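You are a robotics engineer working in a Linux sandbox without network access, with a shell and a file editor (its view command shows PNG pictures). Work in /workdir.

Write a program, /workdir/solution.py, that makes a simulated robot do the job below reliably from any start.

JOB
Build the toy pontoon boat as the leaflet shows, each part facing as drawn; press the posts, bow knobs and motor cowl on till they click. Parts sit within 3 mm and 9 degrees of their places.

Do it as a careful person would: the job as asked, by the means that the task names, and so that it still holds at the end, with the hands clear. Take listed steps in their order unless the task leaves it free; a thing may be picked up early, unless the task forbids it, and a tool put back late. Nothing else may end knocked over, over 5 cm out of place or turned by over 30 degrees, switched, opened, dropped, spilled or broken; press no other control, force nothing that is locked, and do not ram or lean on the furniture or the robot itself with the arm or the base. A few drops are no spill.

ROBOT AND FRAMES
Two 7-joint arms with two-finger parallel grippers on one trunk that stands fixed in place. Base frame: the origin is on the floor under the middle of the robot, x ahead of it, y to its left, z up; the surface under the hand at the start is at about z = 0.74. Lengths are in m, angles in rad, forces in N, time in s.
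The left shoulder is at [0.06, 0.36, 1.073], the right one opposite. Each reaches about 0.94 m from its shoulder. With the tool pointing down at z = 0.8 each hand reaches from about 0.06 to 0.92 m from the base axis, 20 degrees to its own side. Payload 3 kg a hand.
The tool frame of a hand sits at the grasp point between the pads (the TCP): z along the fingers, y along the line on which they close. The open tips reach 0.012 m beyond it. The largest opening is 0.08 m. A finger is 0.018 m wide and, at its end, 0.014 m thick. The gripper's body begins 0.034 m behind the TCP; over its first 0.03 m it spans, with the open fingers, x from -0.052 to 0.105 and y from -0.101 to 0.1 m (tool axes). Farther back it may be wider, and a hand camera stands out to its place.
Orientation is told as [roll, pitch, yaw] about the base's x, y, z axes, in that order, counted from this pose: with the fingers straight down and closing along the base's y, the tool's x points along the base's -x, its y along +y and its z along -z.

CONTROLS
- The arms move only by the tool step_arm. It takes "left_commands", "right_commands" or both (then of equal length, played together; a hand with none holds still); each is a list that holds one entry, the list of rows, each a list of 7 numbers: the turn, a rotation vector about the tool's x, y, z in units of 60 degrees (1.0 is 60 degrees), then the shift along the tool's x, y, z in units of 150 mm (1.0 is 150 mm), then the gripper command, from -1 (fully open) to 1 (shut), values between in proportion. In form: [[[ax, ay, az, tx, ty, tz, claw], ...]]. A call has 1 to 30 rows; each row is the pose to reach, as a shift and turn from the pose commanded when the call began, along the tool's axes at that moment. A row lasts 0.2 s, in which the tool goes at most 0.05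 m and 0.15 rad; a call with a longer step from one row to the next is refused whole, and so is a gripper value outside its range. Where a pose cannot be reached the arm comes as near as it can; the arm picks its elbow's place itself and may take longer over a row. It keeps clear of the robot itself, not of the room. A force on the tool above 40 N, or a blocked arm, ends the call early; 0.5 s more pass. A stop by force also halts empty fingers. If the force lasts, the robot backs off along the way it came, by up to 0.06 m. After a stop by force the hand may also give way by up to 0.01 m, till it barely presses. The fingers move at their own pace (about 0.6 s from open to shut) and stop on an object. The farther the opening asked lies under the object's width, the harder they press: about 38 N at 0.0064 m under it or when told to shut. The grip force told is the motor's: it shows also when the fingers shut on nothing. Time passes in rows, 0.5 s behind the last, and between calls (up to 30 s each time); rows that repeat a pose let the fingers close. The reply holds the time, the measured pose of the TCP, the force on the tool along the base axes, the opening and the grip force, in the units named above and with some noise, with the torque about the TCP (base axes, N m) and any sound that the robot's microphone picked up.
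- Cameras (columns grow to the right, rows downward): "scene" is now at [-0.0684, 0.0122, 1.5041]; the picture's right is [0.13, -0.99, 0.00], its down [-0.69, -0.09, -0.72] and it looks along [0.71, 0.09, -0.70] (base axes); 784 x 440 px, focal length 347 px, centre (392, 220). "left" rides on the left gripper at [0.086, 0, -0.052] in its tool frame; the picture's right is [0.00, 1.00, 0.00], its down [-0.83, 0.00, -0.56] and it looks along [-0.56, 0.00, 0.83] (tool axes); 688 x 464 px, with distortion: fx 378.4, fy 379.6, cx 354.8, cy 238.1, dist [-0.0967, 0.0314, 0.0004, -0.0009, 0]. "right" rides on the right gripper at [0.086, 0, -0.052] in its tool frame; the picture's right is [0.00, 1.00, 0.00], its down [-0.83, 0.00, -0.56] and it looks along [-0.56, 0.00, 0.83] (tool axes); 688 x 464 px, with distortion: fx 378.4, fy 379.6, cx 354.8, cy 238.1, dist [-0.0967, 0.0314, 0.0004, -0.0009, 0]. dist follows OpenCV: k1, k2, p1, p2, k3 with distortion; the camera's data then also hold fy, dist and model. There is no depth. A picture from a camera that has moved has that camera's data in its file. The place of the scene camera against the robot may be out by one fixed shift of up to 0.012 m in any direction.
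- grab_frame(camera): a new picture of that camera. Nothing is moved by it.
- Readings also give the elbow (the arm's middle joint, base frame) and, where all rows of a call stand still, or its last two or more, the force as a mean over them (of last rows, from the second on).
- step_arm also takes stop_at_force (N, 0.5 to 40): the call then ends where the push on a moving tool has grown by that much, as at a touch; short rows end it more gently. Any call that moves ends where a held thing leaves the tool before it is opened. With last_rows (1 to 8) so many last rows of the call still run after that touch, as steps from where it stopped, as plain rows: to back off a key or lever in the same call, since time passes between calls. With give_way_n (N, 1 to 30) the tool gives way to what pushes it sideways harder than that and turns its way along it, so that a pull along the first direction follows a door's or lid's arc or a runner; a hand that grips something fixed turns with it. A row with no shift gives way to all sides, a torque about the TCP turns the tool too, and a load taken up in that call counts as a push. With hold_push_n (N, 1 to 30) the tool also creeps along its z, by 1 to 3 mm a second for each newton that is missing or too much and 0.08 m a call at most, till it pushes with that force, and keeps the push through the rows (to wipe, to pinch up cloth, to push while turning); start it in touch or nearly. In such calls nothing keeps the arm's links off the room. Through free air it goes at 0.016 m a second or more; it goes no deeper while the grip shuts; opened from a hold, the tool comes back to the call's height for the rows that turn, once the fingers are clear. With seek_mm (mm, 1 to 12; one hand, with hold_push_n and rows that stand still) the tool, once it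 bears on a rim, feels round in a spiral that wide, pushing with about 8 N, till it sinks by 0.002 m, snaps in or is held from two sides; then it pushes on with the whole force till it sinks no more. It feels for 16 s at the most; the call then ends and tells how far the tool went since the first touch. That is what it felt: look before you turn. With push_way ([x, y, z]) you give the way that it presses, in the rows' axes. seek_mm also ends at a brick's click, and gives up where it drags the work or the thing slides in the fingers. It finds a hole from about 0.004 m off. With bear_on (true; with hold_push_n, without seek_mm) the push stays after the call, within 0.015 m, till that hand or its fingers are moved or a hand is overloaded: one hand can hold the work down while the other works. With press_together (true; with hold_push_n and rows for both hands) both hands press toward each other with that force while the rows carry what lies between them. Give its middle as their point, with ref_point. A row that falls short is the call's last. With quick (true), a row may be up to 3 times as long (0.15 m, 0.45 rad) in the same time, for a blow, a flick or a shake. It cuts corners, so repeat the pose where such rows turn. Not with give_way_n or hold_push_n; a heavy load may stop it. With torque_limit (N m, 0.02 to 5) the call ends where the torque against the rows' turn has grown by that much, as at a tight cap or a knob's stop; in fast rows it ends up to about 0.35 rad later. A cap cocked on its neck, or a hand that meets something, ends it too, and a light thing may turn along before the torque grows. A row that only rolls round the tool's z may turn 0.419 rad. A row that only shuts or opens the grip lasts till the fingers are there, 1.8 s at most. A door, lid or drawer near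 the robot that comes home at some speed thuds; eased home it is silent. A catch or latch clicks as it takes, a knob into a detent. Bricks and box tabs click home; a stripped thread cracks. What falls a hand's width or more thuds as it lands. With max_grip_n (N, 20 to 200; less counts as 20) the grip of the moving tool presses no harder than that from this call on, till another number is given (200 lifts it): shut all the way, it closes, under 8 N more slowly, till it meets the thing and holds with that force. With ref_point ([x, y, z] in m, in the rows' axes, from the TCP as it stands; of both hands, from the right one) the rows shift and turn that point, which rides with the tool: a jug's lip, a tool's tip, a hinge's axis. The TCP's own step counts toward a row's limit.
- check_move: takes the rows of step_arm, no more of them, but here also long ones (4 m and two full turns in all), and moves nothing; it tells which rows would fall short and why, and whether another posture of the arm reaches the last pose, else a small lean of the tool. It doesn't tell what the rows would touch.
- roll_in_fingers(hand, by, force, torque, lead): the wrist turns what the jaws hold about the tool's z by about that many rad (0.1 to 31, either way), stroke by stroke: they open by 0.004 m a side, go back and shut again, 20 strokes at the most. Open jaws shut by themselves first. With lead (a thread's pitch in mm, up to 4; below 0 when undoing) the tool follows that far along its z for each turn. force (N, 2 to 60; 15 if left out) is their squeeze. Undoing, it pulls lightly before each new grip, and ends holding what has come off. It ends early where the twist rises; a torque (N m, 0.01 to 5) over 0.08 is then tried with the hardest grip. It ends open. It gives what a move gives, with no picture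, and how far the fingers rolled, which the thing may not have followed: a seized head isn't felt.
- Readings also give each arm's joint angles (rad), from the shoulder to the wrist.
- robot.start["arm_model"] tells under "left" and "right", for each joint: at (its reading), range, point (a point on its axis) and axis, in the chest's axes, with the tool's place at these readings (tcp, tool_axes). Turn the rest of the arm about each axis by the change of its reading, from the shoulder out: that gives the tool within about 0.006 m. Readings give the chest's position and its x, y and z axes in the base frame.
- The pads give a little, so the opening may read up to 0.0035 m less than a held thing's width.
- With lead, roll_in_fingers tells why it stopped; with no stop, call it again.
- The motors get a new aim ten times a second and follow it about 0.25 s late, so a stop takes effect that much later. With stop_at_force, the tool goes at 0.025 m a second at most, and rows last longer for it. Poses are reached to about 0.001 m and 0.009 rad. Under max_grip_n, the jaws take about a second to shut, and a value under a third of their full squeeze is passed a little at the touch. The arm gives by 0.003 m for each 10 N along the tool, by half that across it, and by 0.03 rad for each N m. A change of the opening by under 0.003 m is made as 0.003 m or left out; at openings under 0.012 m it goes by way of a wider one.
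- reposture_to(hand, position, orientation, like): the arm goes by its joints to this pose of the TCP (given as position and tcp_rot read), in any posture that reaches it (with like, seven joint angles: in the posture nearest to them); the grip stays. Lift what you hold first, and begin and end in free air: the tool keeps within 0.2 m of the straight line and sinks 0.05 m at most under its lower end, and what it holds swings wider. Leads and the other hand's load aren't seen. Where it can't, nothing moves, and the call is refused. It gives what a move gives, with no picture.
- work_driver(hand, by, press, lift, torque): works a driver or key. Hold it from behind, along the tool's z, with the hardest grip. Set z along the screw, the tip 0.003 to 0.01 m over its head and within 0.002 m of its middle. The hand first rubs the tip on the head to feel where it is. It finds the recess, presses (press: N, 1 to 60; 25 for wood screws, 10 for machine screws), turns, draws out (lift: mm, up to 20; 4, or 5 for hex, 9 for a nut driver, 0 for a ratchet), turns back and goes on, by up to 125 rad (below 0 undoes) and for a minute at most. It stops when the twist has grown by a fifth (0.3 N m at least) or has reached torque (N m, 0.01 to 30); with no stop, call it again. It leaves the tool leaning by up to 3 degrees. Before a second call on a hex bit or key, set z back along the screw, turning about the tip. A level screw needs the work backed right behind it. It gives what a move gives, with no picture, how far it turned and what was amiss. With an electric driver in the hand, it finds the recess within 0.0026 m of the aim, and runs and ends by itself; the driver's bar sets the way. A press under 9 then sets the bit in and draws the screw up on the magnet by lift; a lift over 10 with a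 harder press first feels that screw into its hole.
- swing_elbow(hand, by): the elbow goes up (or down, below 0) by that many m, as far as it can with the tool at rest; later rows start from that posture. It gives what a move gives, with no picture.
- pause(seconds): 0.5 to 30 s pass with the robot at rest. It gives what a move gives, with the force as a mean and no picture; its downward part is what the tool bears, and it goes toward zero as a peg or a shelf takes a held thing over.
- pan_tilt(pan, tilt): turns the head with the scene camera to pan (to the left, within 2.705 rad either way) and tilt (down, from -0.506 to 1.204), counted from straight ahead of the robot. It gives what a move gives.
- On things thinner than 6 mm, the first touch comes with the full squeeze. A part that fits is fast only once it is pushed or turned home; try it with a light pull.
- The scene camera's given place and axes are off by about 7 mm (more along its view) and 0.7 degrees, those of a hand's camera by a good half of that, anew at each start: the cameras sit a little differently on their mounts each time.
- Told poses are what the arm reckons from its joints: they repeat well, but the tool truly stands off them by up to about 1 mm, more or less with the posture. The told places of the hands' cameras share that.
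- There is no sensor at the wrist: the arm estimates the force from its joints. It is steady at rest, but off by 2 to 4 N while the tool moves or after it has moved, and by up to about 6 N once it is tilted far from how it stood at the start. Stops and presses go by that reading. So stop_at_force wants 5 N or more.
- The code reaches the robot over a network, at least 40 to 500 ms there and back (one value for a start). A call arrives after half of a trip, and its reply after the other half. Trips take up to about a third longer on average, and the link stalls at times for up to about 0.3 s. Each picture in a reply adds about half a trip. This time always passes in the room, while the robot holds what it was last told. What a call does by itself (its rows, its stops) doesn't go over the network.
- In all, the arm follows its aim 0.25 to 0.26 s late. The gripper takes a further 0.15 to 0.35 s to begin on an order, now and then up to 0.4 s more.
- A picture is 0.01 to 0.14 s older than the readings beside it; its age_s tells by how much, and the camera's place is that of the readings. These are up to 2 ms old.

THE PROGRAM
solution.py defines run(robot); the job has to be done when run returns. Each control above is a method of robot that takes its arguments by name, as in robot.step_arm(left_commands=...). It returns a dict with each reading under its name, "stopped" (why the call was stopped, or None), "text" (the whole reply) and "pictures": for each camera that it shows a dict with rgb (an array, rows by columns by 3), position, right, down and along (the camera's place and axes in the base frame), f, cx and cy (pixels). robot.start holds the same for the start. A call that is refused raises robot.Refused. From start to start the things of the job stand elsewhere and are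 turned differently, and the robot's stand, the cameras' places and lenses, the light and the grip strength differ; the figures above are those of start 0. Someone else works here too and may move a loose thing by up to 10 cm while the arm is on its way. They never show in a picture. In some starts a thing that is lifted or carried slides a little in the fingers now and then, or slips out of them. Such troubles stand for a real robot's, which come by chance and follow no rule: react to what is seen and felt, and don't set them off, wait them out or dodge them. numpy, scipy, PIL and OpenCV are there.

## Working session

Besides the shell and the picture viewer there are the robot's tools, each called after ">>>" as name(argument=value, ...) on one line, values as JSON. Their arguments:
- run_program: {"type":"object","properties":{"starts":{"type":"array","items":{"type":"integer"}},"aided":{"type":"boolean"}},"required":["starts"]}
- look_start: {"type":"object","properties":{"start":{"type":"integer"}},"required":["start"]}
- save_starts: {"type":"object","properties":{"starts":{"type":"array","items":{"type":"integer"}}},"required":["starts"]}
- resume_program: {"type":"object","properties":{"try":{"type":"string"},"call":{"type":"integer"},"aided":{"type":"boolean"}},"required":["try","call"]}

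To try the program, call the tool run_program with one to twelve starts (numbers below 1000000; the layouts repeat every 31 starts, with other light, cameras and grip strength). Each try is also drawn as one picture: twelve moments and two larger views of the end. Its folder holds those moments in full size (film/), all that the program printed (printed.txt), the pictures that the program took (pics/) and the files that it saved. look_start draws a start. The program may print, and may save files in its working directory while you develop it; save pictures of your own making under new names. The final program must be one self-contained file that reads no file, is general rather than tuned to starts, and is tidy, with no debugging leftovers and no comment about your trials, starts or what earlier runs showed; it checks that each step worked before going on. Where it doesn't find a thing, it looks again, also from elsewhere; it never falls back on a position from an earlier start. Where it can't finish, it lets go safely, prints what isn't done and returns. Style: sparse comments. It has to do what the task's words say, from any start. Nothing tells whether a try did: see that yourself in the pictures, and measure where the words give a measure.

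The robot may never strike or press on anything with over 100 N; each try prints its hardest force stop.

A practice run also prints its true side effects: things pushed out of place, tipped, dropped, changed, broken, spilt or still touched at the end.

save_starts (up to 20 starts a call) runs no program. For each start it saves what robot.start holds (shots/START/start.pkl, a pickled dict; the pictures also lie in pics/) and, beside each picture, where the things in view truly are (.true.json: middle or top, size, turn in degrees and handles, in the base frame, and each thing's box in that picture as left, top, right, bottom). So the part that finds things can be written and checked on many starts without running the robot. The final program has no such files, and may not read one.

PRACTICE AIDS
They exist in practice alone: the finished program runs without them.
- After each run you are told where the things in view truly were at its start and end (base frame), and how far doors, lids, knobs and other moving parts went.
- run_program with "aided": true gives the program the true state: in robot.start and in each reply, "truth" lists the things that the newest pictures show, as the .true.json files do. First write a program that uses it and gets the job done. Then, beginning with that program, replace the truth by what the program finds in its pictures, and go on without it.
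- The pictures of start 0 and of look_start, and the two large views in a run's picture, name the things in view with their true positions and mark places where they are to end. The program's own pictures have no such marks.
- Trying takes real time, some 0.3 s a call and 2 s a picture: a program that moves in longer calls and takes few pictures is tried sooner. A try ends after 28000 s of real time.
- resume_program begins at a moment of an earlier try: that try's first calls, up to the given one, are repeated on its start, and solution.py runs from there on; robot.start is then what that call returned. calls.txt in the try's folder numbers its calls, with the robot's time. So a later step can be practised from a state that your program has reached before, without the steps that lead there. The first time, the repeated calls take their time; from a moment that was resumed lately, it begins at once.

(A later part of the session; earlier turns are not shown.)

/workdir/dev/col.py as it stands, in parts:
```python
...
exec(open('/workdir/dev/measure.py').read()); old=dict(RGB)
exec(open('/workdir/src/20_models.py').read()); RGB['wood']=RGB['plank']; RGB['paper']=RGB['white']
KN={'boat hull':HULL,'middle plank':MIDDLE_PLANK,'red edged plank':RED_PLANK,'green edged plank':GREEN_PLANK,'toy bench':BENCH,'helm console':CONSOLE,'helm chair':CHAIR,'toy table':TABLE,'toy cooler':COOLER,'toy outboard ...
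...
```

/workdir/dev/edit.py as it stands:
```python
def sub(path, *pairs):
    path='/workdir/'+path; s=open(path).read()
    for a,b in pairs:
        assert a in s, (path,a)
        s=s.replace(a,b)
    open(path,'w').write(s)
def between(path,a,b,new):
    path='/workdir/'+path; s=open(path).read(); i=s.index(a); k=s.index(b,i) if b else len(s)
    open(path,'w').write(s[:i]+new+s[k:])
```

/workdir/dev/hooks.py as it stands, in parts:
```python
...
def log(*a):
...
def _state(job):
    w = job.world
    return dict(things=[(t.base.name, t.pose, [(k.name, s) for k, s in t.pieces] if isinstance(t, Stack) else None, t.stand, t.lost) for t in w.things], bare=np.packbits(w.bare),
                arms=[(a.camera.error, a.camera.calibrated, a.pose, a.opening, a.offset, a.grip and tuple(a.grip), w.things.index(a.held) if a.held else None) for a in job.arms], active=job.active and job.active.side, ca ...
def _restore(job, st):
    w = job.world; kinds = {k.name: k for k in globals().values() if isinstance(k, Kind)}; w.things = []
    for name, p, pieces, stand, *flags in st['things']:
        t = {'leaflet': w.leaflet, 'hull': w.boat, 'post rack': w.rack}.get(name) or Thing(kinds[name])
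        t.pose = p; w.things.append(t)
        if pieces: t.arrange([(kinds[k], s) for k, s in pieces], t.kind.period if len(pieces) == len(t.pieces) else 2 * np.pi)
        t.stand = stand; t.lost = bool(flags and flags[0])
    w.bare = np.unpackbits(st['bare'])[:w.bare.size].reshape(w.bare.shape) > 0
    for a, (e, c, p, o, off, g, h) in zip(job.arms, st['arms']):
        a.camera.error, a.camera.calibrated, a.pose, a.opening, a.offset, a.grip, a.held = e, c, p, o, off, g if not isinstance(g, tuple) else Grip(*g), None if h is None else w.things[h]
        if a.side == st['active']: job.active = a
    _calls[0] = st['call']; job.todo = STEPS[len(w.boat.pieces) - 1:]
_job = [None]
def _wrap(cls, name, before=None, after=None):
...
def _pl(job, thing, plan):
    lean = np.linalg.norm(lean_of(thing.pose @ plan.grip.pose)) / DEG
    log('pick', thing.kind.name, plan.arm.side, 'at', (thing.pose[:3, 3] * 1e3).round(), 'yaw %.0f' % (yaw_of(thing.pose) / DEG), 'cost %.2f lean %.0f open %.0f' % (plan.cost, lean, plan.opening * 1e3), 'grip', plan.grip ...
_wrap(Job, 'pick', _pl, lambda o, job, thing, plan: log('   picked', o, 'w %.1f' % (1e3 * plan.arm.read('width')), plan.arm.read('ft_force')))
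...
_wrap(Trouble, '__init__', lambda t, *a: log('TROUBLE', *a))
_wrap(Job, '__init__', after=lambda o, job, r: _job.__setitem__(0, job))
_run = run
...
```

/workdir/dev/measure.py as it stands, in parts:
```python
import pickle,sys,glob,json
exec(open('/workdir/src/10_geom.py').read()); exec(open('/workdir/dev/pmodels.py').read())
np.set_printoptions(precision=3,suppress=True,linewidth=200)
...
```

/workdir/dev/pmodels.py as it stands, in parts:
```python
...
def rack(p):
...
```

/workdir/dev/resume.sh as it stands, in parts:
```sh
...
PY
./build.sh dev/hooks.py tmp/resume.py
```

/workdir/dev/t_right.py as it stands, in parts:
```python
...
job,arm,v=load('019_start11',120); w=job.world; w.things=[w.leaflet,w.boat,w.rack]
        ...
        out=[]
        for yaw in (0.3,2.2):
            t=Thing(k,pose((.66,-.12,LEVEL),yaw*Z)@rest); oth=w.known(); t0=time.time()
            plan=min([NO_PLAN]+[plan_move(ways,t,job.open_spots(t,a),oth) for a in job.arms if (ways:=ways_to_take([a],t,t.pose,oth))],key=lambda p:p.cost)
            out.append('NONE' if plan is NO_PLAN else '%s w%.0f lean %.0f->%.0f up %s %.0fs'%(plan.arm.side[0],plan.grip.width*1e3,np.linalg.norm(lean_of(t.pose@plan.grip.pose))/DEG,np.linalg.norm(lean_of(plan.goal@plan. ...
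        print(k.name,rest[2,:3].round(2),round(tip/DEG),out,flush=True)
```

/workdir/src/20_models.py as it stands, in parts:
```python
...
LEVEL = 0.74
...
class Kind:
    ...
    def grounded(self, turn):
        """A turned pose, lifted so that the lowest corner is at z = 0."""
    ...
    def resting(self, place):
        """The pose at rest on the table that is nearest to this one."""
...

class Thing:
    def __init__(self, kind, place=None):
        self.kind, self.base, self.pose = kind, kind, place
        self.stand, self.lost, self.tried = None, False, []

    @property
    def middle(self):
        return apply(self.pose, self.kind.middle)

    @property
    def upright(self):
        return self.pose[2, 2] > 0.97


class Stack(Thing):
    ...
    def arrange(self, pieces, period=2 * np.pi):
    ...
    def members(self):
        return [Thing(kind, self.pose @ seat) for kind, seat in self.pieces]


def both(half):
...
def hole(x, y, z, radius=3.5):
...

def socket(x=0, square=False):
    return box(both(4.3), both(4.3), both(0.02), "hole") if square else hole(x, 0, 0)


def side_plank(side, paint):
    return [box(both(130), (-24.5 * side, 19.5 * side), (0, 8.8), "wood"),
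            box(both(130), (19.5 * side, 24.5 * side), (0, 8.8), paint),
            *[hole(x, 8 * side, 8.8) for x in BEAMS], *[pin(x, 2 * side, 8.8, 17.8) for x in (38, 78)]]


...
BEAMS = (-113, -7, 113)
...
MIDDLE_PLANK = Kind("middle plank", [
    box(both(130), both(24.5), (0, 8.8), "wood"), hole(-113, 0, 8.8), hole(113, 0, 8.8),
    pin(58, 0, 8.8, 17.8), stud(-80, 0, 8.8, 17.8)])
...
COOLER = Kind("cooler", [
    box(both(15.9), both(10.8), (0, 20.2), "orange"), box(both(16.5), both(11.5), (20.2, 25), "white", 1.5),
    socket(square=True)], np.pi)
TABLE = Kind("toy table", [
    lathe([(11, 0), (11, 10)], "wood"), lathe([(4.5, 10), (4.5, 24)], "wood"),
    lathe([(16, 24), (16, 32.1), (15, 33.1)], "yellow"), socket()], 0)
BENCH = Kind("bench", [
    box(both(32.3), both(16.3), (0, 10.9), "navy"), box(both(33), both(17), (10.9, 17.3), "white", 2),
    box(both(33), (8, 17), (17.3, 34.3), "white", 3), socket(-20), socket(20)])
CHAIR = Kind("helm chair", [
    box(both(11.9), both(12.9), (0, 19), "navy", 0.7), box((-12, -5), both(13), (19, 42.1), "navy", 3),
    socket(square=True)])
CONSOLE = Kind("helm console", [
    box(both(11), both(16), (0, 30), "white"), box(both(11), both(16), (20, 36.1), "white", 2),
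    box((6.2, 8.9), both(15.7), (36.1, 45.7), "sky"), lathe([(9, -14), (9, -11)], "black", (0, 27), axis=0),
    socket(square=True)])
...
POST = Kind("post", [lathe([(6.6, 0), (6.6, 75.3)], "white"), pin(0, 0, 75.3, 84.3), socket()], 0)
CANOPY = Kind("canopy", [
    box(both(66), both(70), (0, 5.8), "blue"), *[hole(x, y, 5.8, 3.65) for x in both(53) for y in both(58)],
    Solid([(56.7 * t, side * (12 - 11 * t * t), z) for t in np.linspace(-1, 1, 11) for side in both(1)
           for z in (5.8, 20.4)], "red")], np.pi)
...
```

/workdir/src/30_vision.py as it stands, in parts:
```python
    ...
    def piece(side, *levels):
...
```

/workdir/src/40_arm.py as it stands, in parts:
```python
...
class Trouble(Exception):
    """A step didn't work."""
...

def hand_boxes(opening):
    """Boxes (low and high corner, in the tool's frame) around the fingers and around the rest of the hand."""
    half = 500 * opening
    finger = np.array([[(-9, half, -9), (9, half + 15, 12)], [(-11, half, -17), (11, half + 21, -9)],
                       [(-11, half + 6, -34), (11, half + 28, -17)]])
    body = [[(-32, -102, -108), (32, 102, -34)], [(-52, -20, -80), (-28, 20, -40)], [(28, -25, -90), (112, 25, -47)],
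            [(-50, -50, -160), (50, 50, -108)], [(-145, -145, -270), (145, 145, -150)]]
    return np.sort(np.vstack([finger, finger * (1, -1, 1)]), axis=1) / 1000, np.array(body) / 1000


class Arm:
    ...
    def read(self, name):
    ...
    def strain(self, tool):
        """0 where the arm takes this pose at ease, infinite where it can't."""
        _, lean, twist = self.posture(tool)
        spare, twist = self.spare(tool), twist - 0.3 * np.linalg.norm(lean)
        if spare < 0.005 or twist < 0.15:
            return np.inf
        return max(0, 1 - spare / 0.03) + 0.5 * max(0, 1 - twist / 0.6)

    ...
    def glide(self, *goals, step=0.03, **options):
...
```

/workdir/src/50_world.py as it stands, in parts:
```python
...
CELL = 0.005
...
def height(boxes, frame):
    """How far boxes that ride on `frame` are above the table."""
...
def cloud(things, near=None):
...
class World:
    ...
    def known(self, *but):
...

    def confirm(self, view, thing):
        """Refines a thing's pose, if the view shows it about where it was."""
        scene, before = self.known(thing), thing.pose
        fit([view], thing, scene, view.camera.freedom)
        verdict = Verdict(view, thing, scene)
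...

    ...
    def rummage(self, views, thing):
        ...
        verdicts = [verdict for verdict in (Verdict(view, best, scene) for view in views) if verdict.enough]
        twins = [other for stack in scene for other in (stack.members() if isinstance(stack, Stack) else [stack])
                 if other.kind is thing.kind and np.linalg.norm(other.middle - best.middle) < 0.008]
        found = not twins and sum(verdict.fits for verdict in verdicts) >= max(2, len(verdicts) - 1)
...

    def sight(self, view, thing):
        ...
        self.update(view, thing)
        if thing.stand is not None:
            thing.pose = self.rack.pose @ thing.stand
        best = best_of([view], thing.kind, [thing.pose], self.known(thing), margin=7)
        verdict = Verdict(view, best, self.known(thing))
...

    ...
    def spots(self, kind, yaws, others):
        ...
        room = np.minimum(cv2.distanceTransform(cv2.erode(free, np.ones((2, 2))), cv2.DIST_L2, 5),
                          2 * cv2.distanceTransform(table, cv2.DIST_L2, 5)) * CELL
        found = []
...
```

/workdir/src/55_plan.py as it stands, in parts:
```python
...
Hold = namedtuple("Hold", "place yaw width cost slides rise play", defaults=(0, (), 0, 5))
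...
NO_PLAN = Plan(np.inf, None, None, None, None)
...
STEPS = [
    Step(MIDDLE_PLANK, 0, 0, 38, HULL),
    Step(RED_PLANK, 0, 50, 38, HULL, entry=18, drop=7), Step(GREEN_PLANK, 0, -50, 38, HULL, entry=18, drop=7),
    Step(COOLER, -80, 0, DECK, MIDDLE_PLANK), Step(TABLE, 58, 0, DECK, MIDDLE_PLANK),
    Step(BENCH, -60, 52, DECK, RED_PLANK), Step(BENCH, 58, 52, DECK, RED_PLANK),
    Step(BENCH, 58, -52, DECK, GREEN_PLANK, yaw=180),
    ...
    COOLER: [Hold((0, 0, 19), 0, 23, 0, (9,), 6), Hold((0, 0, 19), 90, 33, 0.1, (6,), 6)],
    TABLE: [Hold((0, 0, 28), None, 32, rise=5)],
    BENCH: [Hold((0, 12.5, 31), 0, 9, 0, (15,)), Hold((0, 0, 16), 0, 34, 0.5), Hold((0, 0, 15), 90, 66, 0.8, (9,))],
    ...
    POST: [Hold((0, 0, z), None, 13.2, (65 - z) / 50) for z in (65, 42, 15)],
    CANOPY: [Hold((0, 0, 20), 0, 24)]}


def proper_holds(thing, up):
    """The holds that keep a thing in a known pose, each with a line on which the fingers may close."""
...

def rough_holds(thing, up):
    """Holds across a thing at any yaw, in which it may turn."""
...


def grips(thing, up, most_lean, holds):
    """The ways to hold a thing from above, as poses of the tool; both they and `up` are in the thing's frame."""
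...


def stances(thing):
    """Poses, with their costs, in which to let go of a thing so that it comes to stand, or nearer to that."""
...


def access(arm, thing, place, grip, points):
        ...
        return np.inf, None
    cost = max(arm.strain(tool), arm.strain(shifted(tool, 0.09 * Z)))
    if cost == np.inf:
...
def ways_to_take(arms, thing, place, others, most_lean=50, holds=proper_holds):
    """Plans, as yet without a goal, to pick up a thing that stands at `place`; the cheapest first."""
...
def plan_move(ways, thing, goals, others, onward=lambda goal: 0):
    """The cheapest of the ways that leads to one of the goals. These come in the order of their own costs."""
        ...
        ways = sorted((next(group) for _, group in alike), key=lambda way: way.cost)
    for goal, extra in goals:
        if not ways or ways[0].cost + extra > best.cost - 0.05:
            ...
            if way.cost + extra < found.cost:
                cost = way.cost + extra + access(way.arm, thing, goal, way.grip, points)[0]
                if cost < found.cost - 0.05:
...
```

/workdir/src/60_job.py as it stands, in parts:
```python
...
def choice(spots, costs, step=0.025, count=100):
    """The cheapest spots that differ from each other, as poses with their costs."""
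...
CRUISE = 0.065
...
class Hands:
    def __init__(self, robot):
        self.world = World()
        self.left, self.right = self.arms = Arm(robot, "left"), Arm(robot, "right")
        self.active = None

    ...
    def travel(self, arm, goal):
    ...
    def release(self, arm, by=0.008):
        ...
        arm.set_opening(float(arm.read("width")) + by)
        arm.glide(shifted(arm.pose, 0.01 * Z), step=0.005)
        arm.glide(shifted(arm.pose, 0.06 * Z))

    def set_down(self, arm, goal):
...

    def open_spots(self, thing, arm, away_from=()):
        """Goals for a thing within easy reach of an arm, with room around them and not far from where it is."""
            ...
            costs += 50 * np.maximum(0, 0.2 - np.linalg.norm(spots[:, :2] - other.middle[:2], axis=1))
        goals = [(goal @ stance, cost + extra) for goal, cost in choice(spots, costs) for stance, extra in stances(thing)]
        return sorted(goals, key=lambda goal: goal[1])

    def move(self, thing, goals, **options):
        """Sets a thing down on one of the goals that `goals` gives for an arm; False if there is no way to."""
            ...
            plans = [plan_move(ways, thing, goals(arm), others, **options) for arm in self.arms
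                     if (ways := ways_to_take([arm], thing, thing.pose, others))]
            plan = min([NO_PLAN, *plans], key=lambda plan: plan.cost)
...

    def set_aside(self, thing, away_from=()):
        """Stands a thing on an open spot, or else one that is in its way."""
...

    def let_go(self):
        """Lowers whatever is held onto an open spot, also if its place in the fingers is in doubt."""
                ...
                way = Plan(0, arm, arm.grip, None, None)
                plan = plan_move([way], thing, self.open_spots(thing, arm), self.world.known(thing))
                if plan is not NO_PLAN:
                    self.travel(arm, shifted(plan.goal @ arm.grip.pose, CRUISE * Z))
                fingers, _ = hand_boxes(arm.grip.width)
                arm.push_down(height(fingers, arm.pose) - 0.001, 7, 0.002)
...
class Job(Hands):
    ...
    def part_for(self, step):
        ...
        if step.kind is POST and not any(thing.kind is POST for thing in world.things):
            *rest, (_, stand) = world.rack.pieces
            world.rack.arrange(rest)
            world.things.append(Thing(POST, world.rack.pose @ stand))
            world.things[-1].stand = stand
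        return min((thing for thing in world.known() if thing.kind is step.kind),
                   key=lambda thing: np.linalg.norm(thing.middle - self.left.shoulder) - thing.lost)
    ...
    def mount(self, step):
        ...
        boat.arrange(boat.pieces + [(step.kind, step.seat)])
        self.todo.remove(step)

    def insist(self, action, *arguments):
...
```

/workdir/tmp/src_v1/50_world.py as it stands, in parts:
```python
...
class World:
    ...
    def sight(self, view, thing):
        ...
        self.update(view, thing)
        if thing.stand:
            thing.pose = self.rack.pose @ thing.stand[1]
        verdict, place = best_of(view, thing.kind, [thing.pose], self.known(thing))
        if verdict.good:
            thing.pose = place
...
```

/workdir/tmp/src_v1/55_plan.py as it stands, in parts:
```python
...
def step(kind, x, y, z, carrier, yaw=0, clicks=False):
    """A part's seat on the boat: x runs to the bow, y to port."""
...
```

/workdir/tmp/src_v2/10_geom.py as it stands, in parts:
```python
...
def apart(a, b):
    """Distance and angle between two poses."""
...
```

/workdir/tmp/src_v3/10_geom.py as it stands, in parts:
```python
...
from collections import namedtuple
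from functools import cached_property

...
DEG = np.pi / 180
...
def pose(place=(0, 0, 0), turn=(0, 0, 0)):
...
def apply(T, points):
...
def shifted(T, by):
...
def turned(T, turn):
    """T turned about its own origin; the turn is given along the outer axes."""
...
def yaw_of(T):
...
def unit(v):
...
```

```bash
cd /workdir && cp -r src tmp/src_v4 && cat > tmp/e.py <<'EOF'
exec(open('/workdir/dev/edit.py').read())
sub('src/10_geom.py',('from functools import cached_property','from functools import cache, cached_property'))
sub('src/20_models.py',
('''        return [Thing(kind, self.pose @ seat) for kind, seat in self.pieces]''',
 '''        return [Thing(kind, self.pose @ seat, (self, seat)) for kind, seat in self.pieces]'''),
('''class Thing:
    def __init__(self, kind, place=None):
        self.kind, self.base, self.pose = kind, kind, place
        self.stand, self.lost, self.tried = None, False, []
''','''class Thing:
    """A part at its place. `stand` tells on which stack it sits, and where; `tried` lists the grips used so far."""

    def __init__(self, kind, place=None, stand=None):
        self.kind, self.base, self.pose, self.stand = kind, kind, place, stand
        self.lost, self.tried = False, []
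'''),
('''def socket(x=0''','''def bores(places, depth, radius=3.5):
    return [hole(x, y, z, radius) for x, y in places for z in (0, depth)]


def socket(x=0'''),
('*[hole(x, 8 * side, 8.8) for x in BEAMS]','*bores([(x, 8 * side) for x in BEAMS], 8.8)'),
('hole(-113, 0, 8.8), hole(113, 0, 8.8),','*bores([(-113, 0), (113, 0)], 8.8),'),
('*[hole(x, y, 5.8, 3.65) for x in both(53) for y in both(58)]','*bores(itertools.product(both(53), both(58)), 5.8, 3.65)'))
sub('src/40_arm.py',
('def hand_boxes(opening):','@cache\ndef hand_boxes(opening):'),
('''        if spare < 0.005 or twist < 0.15:
''','''        outward = tool[:2, 2] @ unit((tool[:3, 3] - self.shoulder)[:2])
        if spare < 0.005 or twist < 0.15 or tool[2, 2] > -0.5 and outward < 0.8:
'''))
sub('src/50_world.py',
('''        if thing.stand is not None:
            thing.pose = self.rack.pose @ thing.stand
''','''        if thing.stand:
            stack, seat = thing.stand
            thing.pose = stack.pose @ seat
'''),
('''    def confirm(self''','''    def pieces(self, *but):
        """The known things, with the stacks taken apart."""
        return [piece for thing in self.known(*but) for piece in (thing.members() if isinstance(thing, Stack) else [thing])]

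    def single_out(self, piece):
        """Treats a piece of a stack as a thing of its own from now on."""
        if piece not in self.things:
            stack, seat = piece.stand
            stack.arrange([other for other in stack.pieces if other[1] is not seat])
            self.things.append(piece)
        return piece

    def confirm(self'''),
('''        twins = [other for stack in scene for other in (stack.members() if isinstance(stack, Stack) else [stack])
''','''        twins = [other for other in self.pieces(thing)
'''),
('''2 * cv2.distanceTransform(table, cv2.DIST_L2, 5)) * CELL''','''cv2.distanceTransform(table, cv2.DIST_L2, 5) * (1 if kind.radius < 0.05 else 2)) * CELL'''))
sub('src/55_plan.py',
('TABLE: [Hold((0, 0, 28), None, 32, rise=5)],','TABLE: [Hold((0, 0, 28), None, 32, rise=5), Hold((0, 0, 5), None, 22, 1, rise=3)],'),
('''    CANOPY: [Hold((0, 0, 20), 0, 24)]}
''','''    CANOPY: [Hold((0, 0, 20), 0, 24)]}
FURNITURE = (COOLER, TABLE, BENCH, CHAIR, CONSOLE)
'''))
between('src/55_plan.py','def rough_holds','def grips(','''def any_holds(thing, up):
    """The proper holds, and rough ones across a thing at any yaw, in which it may turn."""
    yield from proper_holds(thing, up)
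    middle, first = 1000 * thing.kind.middle, unit(np.cross(up, X if abs(up[0]) < 0.7 else Y))
    corners = 1000 * thing.kind.corners - middle
    for yaw in np.arange(0, 360, 15):
        closing = apply(pose(turn=yaw * DEG * up), first)
        across, length = corners @ closing, np.ptp(corners @ np.cross(up, closing))
        width, slides = np.ptp(across), (length / 2 - 20,) * int(length > 70)
        if width < 68:
            yield Hold(middle + closing * (across.max() - width / 2), None, width, 1.5 + width / 30, slides, 3, width - 4), closing


''')
between('src/55_plan.py','def stances(','    cost = max(arm.strain','''def rising(thing):
    """Poses, with their costs, in which to let go of a thing so that it comes to stand, or nearer to that."""
    if thing.upright:
        return [(np.eye(4), 0)]
    return [(thing.kind.grounded(turned(rest, tilt * axis)), 3 * (1 - rest[2, 2]) + 6 * tilt)
            for rest, tipping in thing.kind.rests if rest[2, 2] > thing.pose[2, 2] + 0.3 or rest[2, 2] > 0.99
            for tilt in np.arange(0, 0.7 * tipping, 5 * DEG) for axis in ((X, -X, Y, -Y) if tilt else (X,))]


def lying(thing):
    """The pose in which a thing is laid down as it is."""
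    rest = thing.kind.resting(thing.pose)
    return [(shifted(rest, -apply(rest, thing.kind.middle) * (1, 1, 0) - LEVEL * Z), 0)]


def clears_table(tool, opening):
    fingers, body = hand_boxes(opening)
    return abs(tool[2, 1]) < 0.65 and tool[2, 2] < 0.02 and height(body, tool) > 0.004 and height(fingers, tool) > 0.0005


def righting_grips(thing):
    """The grips by which a thing that lies on the table can be brought nearer to standing."""
    rest, stances = thing.kind.resting(thing.pose), [shifted(stance, LEVEL * Z) for stance, _ in rising(thing)]
    return [grip for grip in grips(thing, rest[2, :3], 50, any_holds) if clears_table(rest @ grip.pose, grip.width)
            and any(clears_table(stance @ grip.pose, grip.width) for stance in stances)]


def access(arm, thing, place, grip, points):
    """The cost of having the hand about a thing that rests at `place`, and the opening to use there."""
    tool = place @ grip.pose
    if not clears_table(tool, grip.width):
        return np.inf, None
    fingers, body = hand_boxes(grip.width)
''')
between('src/55_plan.py','    for goal, extra in goals:','                cost = way.cost + extra + access','''    usable = {}
    for goal, extra in goals:
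        if not ways or ways[0].cost + extra > best.cost - 0.05:
            break
        stance, found = tuple(goal[2].round(4)), best
        if stance not in usable:
            usable[stance] = [way for way in ways if clears_table(goal @ way.grip.pose, way.grip.width)]
        points = cloud(others, goal[:3, 3]) if usable[stance] else None
        for way in usable[stance]:
            if way.cost + extra < found.cost:
''')
sub('src/60_job.py',
('''        arm.glide(shifted(arm.pose, 0.01 * Z), step=0.005)
        arm.glide(shifted(arm.pose, 0.06 * Z))
''','''        away = Z if arm.pose[2, 2] < -0.5 else -arm.pose[:3, 2]
        arm.glide(shifted(arm.pose, 0.01 * away), step=0.005)
        arm.glide(shifted(arm.pose, 0.06 * away))
'''),
('    def open_spots(self, thing, arm, away_from=()):','    def open_spots(self, thing, arm, stances, away_from=()):'),
('''        goals = [(goal @ stance, cost + extra) for goal, cost in choice(spots, costs) for stance, extra in stances(thing)]
''','''        spots = choice(spots, costs, count=300)
        goals = [(spot @ stance, cost + extra) for stance, extra in stances(thing) for spot, cost in spots]
'''),
('    def move(self, thing, goals, **options):','    def move(self, thing, goals, holds=proper_holds, **options):'),
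('ways_to_take([arm], thing, thing.pose, others))]','ways_to_take([arm], thing, thing.pose, others, holds=holds))]'),
('''                plan = plan_move([way], thing, self.open_spots(thing, arm), self.world.known(thing))
                if plan is not NO_PLAN:
                    self.travel(arm, shifted(plan.goal @ arm.grip.pose, CRUISE * Z))
''','''                for stances in (rising, lying):
                    plan = plan_move([way], thing, self.open_spots(thing, arm, stances), self.world.known(thing))
                    if plan is not NO_PLAN:
                        self.travel(arm, shifted(plan.goal @ arm.grip.pose, CRUISE * Z))
                        break
'''),
('''    def __init__(self, robot):
        super().__init__(robot)
        self.todo = list(STEPS)
''','''    @property
    def todo(self):
        return [step for step in STEPS if all(seat is not step.seat for _, seat in self.world.boat.pieces)]
'''),
('''            *rest, (_, stand) = world.rack.pieces
            world.rack.arrange(rest)
            world.things.append(Thing(POST, world.rack.pose @ stand))
            world.things[-1].stand = stand
''','''            world.single_out(world.rack.members()[-1])
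'''),
('        self.todo.remove(step)\n',''))
between('src/60_job.py','    def set_aside(self','    def let_go(self','''    def lay_open(self, thing):
        """Moves a fallen thing as it lies to where it can be righted; False if there is no way to."""
        useful, others = righting_grips(thing), self.world.known(thing)

        def onward(goal):
            points = cloud(others, goal[:3, 3])
            return next((0 for grip in useful for arm in self.arms if access(arm, thing, goal, grip, points)[0] < 2), np.inf)
        return self.move(thing, lambda arm: self.open_spots(thing, arm, lying), any_holds, onward=onward)

    def obstacle(self, thing, fixed):
        """The loose thing to clear away so that this one can be taken."""
        world, options = self.world, []
        pieces = world.pieces(thing, *fixed)
        loose = [other for other in pieces if np.linalg.norm(other.middle - thing.middle) < 0.3 and (
            other.kind in FURNITURE or other.stand[0] is world.rack and other.kind is POST
            if other.stand else other is not world.leaflet)]
        fixed, clouds = [*fixed, *(other for other in pieces if other not in loose)], [cloud([other]) for other in loose]
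        for way in ways_to_take(self.arms, thing, thing.pose, fixed, holds=any_holds)[:100]:
            blockers = [other for other, points in zip(loose, clouds)
                        if access(way.arm, thing, thing.pose, way.grip, points)[0] == np.inf]
            options += [(way.cost + 2 * len(blockers) + other.middle[0], other) for other in blockers]
        if not options:
            raise Trouble(f"there is no way to move the {thing.kind.name}")
        blockers = list(dict.fromkeys(other for _, other in sorted(options, key=lambda option: option[0])))
        return world.single_out(next((other for other in blockers if ways_to_take(
            self.arms, other, other.pose, [thing, *fixed, *(set(loose) - {other})])), blockers[0]))

    def set_aside(self, thing, away_from=()):
        """Stands a thing on an open spot, or does something that leads there."""
        if not (self.move(thing, lambda arm: self.open_spots(thing, arm, rising, away_from), any_holds)
                or not thing.upright and self.lay_open(thing)):
            self.set_aside(self.obstacle(thing, away_from), (*away_from, thing))

''')
sub('dev/hooks.py',
("else None, t.stand, t.lost) for t in w.things]","else None, t.stand and (t.stand[0] is w.rack, t.stand[1]), t.lost) for t in w.things]"),
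("t.arrange([(kinds[k], s) for k, s in pieces],","t.arrange([(kinds[k], next((x.seat for x in STEPS if np.allclose(x.seat, s)), s)) for k, s in pieces],"),
("        t.stand = stand; t.lost","        t.stand = None if stand is None else (w.rack if stand[0] else w.boat, stand[1]) if isinstance(stand, tuple) else (w.rack, stand); t.lost"),
("; job.todo = STEPS[len(w.boat.pieces) - 1:]",""),
("_wrap(Job, '__init__', after","_wrap(Job, 'obstacle', after=lambda o, job, t, f: log('   obstacle', o.kind.name, (o.middle * 1e3).round()))\n_wrap(Job, '__init__', after"),
("'to', (plan.goal[:3, 3] * 1e3).round(), '%.0f' % (yaw_of(plan.goal) / DEG))))","'to', (plan.goal[:3, 3] * 1e3).round(), '%.0f' % (yaw_of(plan.goal) / DEG), plan.goal[2, :3] if plan.goal[2, 2] < .999 else '', 'rough' if plan.grip.play > .005 else '')))"))
sub('dev/t_right.py',("job.open_spots(t,a),oth)","job.open_spots(t,a,rising),oth)"),("t.pose,oth))]","t.pose,oth,holds=any_holds))]"),("for yaw in (0.3,2.2)","for yaw in (0.3,)"),
("'NONE' if plan","'NONE(%d) %.0fs'%(len(righting_grips(t)),time.time()-t0) if plan"),("'%s w%.0f lean","'%s%s w%.0f lean"),("%(plan.arm.side[0],","%(plan.arm.side[0],'R'*(plan.grip.play>.005),"))
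EOF
python3 tmp/e.py && ./build.sh dev/hooks.py && (timeout 560 python3 dev/t_right.py RED_PLANK POST RED_KNOB COWL OUTBOARD > tmp/a.txt & timeout 560 python3 dev/t_right.py TABLE COOLER CHAIR CONSOLE BENCH > tmp/b.txt; wait; cat tmp/a.txt tmp/b.txt)
```

```text
toy table [-0.98  0.    0.2 ] 25 ['r w32 lean 20->48 up [-0.17  0.    0.98] 6s']
toy table [ 0.  0. -1.] 49 ['NONE(0) 6s']
cooler [-1.    0.    0.03] 37 ['r w23 lean 20->48 up [-0.34  0.    0.94] 6s']Traceback (most recent call last):
  File "/workdir/dev/t_right.py", line 11, in <module>
    out.append('NONE(%d) %.0fs'%(len(righting_grips(t)),time.time()-t0) if plan is NO_PLAN else '%s%s w%.0f lean %.0f->%.0f up %s %.0fs'%(plan.arm.side[0],'R'*(plan.grip.play>.005),plan.grip.width*1e3,np.linalg.norm(lean_of(t.pose@plan.grip.pose))/DEG,np.linalg.norm(lean_of(plan.goal@plan.grip.pose))/DEG,plan.goal[2,:3].round(2),time.time()-t0))
                                                                                                                                                           ~~~^^~~~~~~~~~~~~~~~~~~~~
TypeError: can't multiply sequence by non-int of type 'numpy.bool'
Traceback (most recent call last):
  File "/workdir/dev/t_right.py", line 11, in <module>
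    out.append('NONE(%d) %.0fs'%(len(righting_grips(t)),time.time()-t0) if plan is NO_PLAN else '%s%s w%.0f lean %.0f->%.0f up %s %.0fs'%(plan.arm.side[0],'R'*(plan.grip.play>.005),plan.grip.width*1e3,np.linalg.norm(lean_of(t.pose@plan.grip.pose))/DEG,np.linalg.norm(lean_of(plan.goal@plan.grip.pose))/DEG,plan.goal[2,:3].round(2),time.time()-t0))
                                                                                                                                                           ~~~^^~~~~~~~~~~~~~~~~~~~~
TypeError: can't multiply sequence by non-int of type 'numpy.bool'
```

```bash
cd /workdir && cat > tmp/e.py <<'EOF'
exec(open('/workdir/dev/edit.py').read())
sub('dev/t_right.py',("'R'*(plan.grip.play>.005)","'R'*int(plan.grip.play>.005)"),("up %s %.0fs'","up %s z%.0f %.0fs'"),("plan.goal[2,:3].round(2),","plan.goal[2,:3].round(2),1e3*(apply(plan.goal,k.corners)[:,2].min()-LEVEL),"))
between('src/55_plan.py','    return [(thing.kind.grounded(turned(rest, tilt','def lying','''    return [(shifted(thing.kind.grounded(turned(rest, tilt * axis)), drop * Z), 3 * (1 - rest[2, 2]) + 6 * tilt + 250 * drop)
            for rest, tipping in thing.kind.rests if rest[2, 2] > thing.pose[2, 2] + 0.3 or rest[2, 2] > 0.99
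            for tilt in np.arange(0, 0.7 * tipping, 5 * DEG) for axis in ((X, -X, Y, -Y) if tilt else (X,))
            for drop in (0, 0.006)]


''')
EOF
python3 tmp/e.py && ./build.sh dev/hooks.py && (timeout 560 python3 dev/t_right.py RED_PLANK POST RED_KNOB COWL OUTBOARD > tmp/a.txt & timeout 560 python3 dev/t_right.py TABLE COOLER CHAIR CONSOLE BENCH > tmp/b.txt; wait; cat tmp/a.txt tmp/b.txt)
```

```text
red edged plank [ 0.  0. -1.] 81 ['rR w49 lean 40->90 up [0.77 0.   0.64] z0 8s']
red edged plank [0. 1. 0.] 10 ['r w6 lean 30->50 up [0.   0.17 0.98] z0 7s']
red edged plank [ 0. -1.  0.] 10 ['l w6 lean 20->50 up [ 0.   -0.34  0.94] z0 2s']
red edged plank [ 0.    0.35 -0.94] 27 ['r w6 lean 20->50 up [0. 1. 0.] z0 4s']
red edged plank [-0.   -0.41 -0.91] 14 ['l w6 lean 20->46 up [ 0. -1.  0.] z0 3s']
post [-1.  0.  0.] 80 ['r w13 lean 20->65 up [-0.09  0.    1.  ] z6 4s']
red bow knob [-1.  0.  0.] 34 ['r w15 lean 20->50 up [-0.34  0.    0.94] z0 5s']
red bow knob [ 0.  0. -1.] 25 ['rR w15 lean 30->45 up [-0.97  0.   -0.26] z6 5s']
red bow knob [-0.55  0.   -0.83] 9 ['r w15 lean 20->36 up [-1.  0.  0.] z0 4s']
motor cowl [-1.  0.  0.] 16 ['r w31 lean 20->50 up [-0.34  0.    0.94] z0 5s']
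motor cowl [ 0.  0. -1.] 34 ['r w31 lean 30->50 up [-0.98  0.   -0.17] z6 5s']
outboard [-1.    0.    0.05] 58 ['r w30 lean 20->52 up [-0.26  0.    0.97] z0 5s']
outboard [ 1.    0.   -0.01] 55 ['lR w46 lean 50->33 up [0.34 0.   0.94] z0 4s']
outboard [0.   0.99 0.1 ] 59 ['r w30 lean 20->54 up [0.   0.17 0.98] z0 4s']
outboard [ 0.   -0.99  0.1 ] 59 ['NONE(44) 3s']
toy table [-0.98  0.    0.2 ] 25 ['r w32 lean 20->48 up [-0.17  0.    0.98] z0 6s']
toy table [ 0.  0. -1.] 49 ['NONE(0) 6s']
cooler [-1.    0.    0.03] 37 ['r w23 lean 20->48 up [-0.34  0.    0.94] z0 7s']
cooler [1.   0.   0.03] 37 ['rR w28 lean 10->44 up [0.57 0.   0.82] z0 5s']
cooler [-0.  0. -1.] 52 ['r w23 lean 20->47 up [-0.92  0.   -0.4 ] z0 10s']
cooler [ 0.   -1.    0.03] 48 ['r w33 lean 20->33 up [ 0.   -0.57  0.82] z0 5s']
cooler [0.   1.   0.03] 48 ['r w33 lean 20->48 up [0.   0.34 0.94] z0 5s']
helm chair [1. 0. 0.] 56 ['lR w42 lean 50->32 up [0.34 0.   0.94] z6 3s']
helm chair [-1.  0.  0.] 18 ['r w26 lean 20->50 up [-0.34  0.    0.94] z0 5s']
helm chair [-0.79  0.   -0.62] 23 ['r w26 lean 0->38 up [-1.  0.  0.] z0 5s']
helm chair [0. 1. 0.] 48 ['r w7 lean 20->50 up [0.   0.34 0.94] z0 4s']
helm chair [ 0. -1.  0.] 48 ['NONE(23) 3s']
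helm chair [-0. -0. -1.] 24 ['r w26 lean 0->42 up [-0.67  0.   -0.74] z0 6s']
helm console [ 0.43  0.   -0.9 ] 16 ['r w32 lean 30->51 up [-0.82  0.   -0.57] z0 12s']
helm console [-1.  0.  0.] 54 ['r w32 lean 30->50 up [-0.17  0.    0.98] z0 5s']
helm console [0.99 0.   0.16] 18 ['lR w50 lean 50->34 up [ 0.   -0.26  0.97] z0 4s']
helm console [-0. -0. -1.] 32 ['r w25 lean 30->50 up [ 0.    0.98 -0.17] z0 12s']
helm console [0. 1. 0.] 52 ['r w25 lean 30->50 up [0.   0.17 0.98] z0 5s']
helm console [ 0. -1.  0.] 52 ['NONE(22) 3s']
bench [-0.  0. -1.] 55 ['r w34 lean 30->53 up [-0.99  0.   -0.12] z0 7s']
bench [1.   0.   0.05] 17 ['lR w46 lean 40->32 up [0.42 0.   0.91] z0 4s']
bench [-1.    0.    0.05] 17 ['r w9 lean 30->52 up [-0.09  0.    1.  ] z0 4s']
bench [0.   1.   0.05] 16 ['r w66 lean 20->47 up [0.   0.34 0.94] z0 6s']
bench [ 0.   -1.    0.05] 38 ['r w66 lean 20->27 up [ 0.   -0.64  0.77] z0 5s']
bench [ 0.    0.55 -0.83] 46 ['r w66 lean 20->40 up [0.   1.   0.05] z0 6s']
```

```bash
cd /workdir && ls && wc -l src/*.py solution.py
```

```text
__pycache__
build.sh
dev
pics
runs
shots
solution.py
src
start0
tmp
   127 src/10_geom.py
   187 src/20_models.py
   429 src/30_vision.py
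   160 src/40_arm.py
   160 src/50_world.py
   180 src/55_plan.py
   474 src/60_job.py
  1803 solution.py
  3520 total
```

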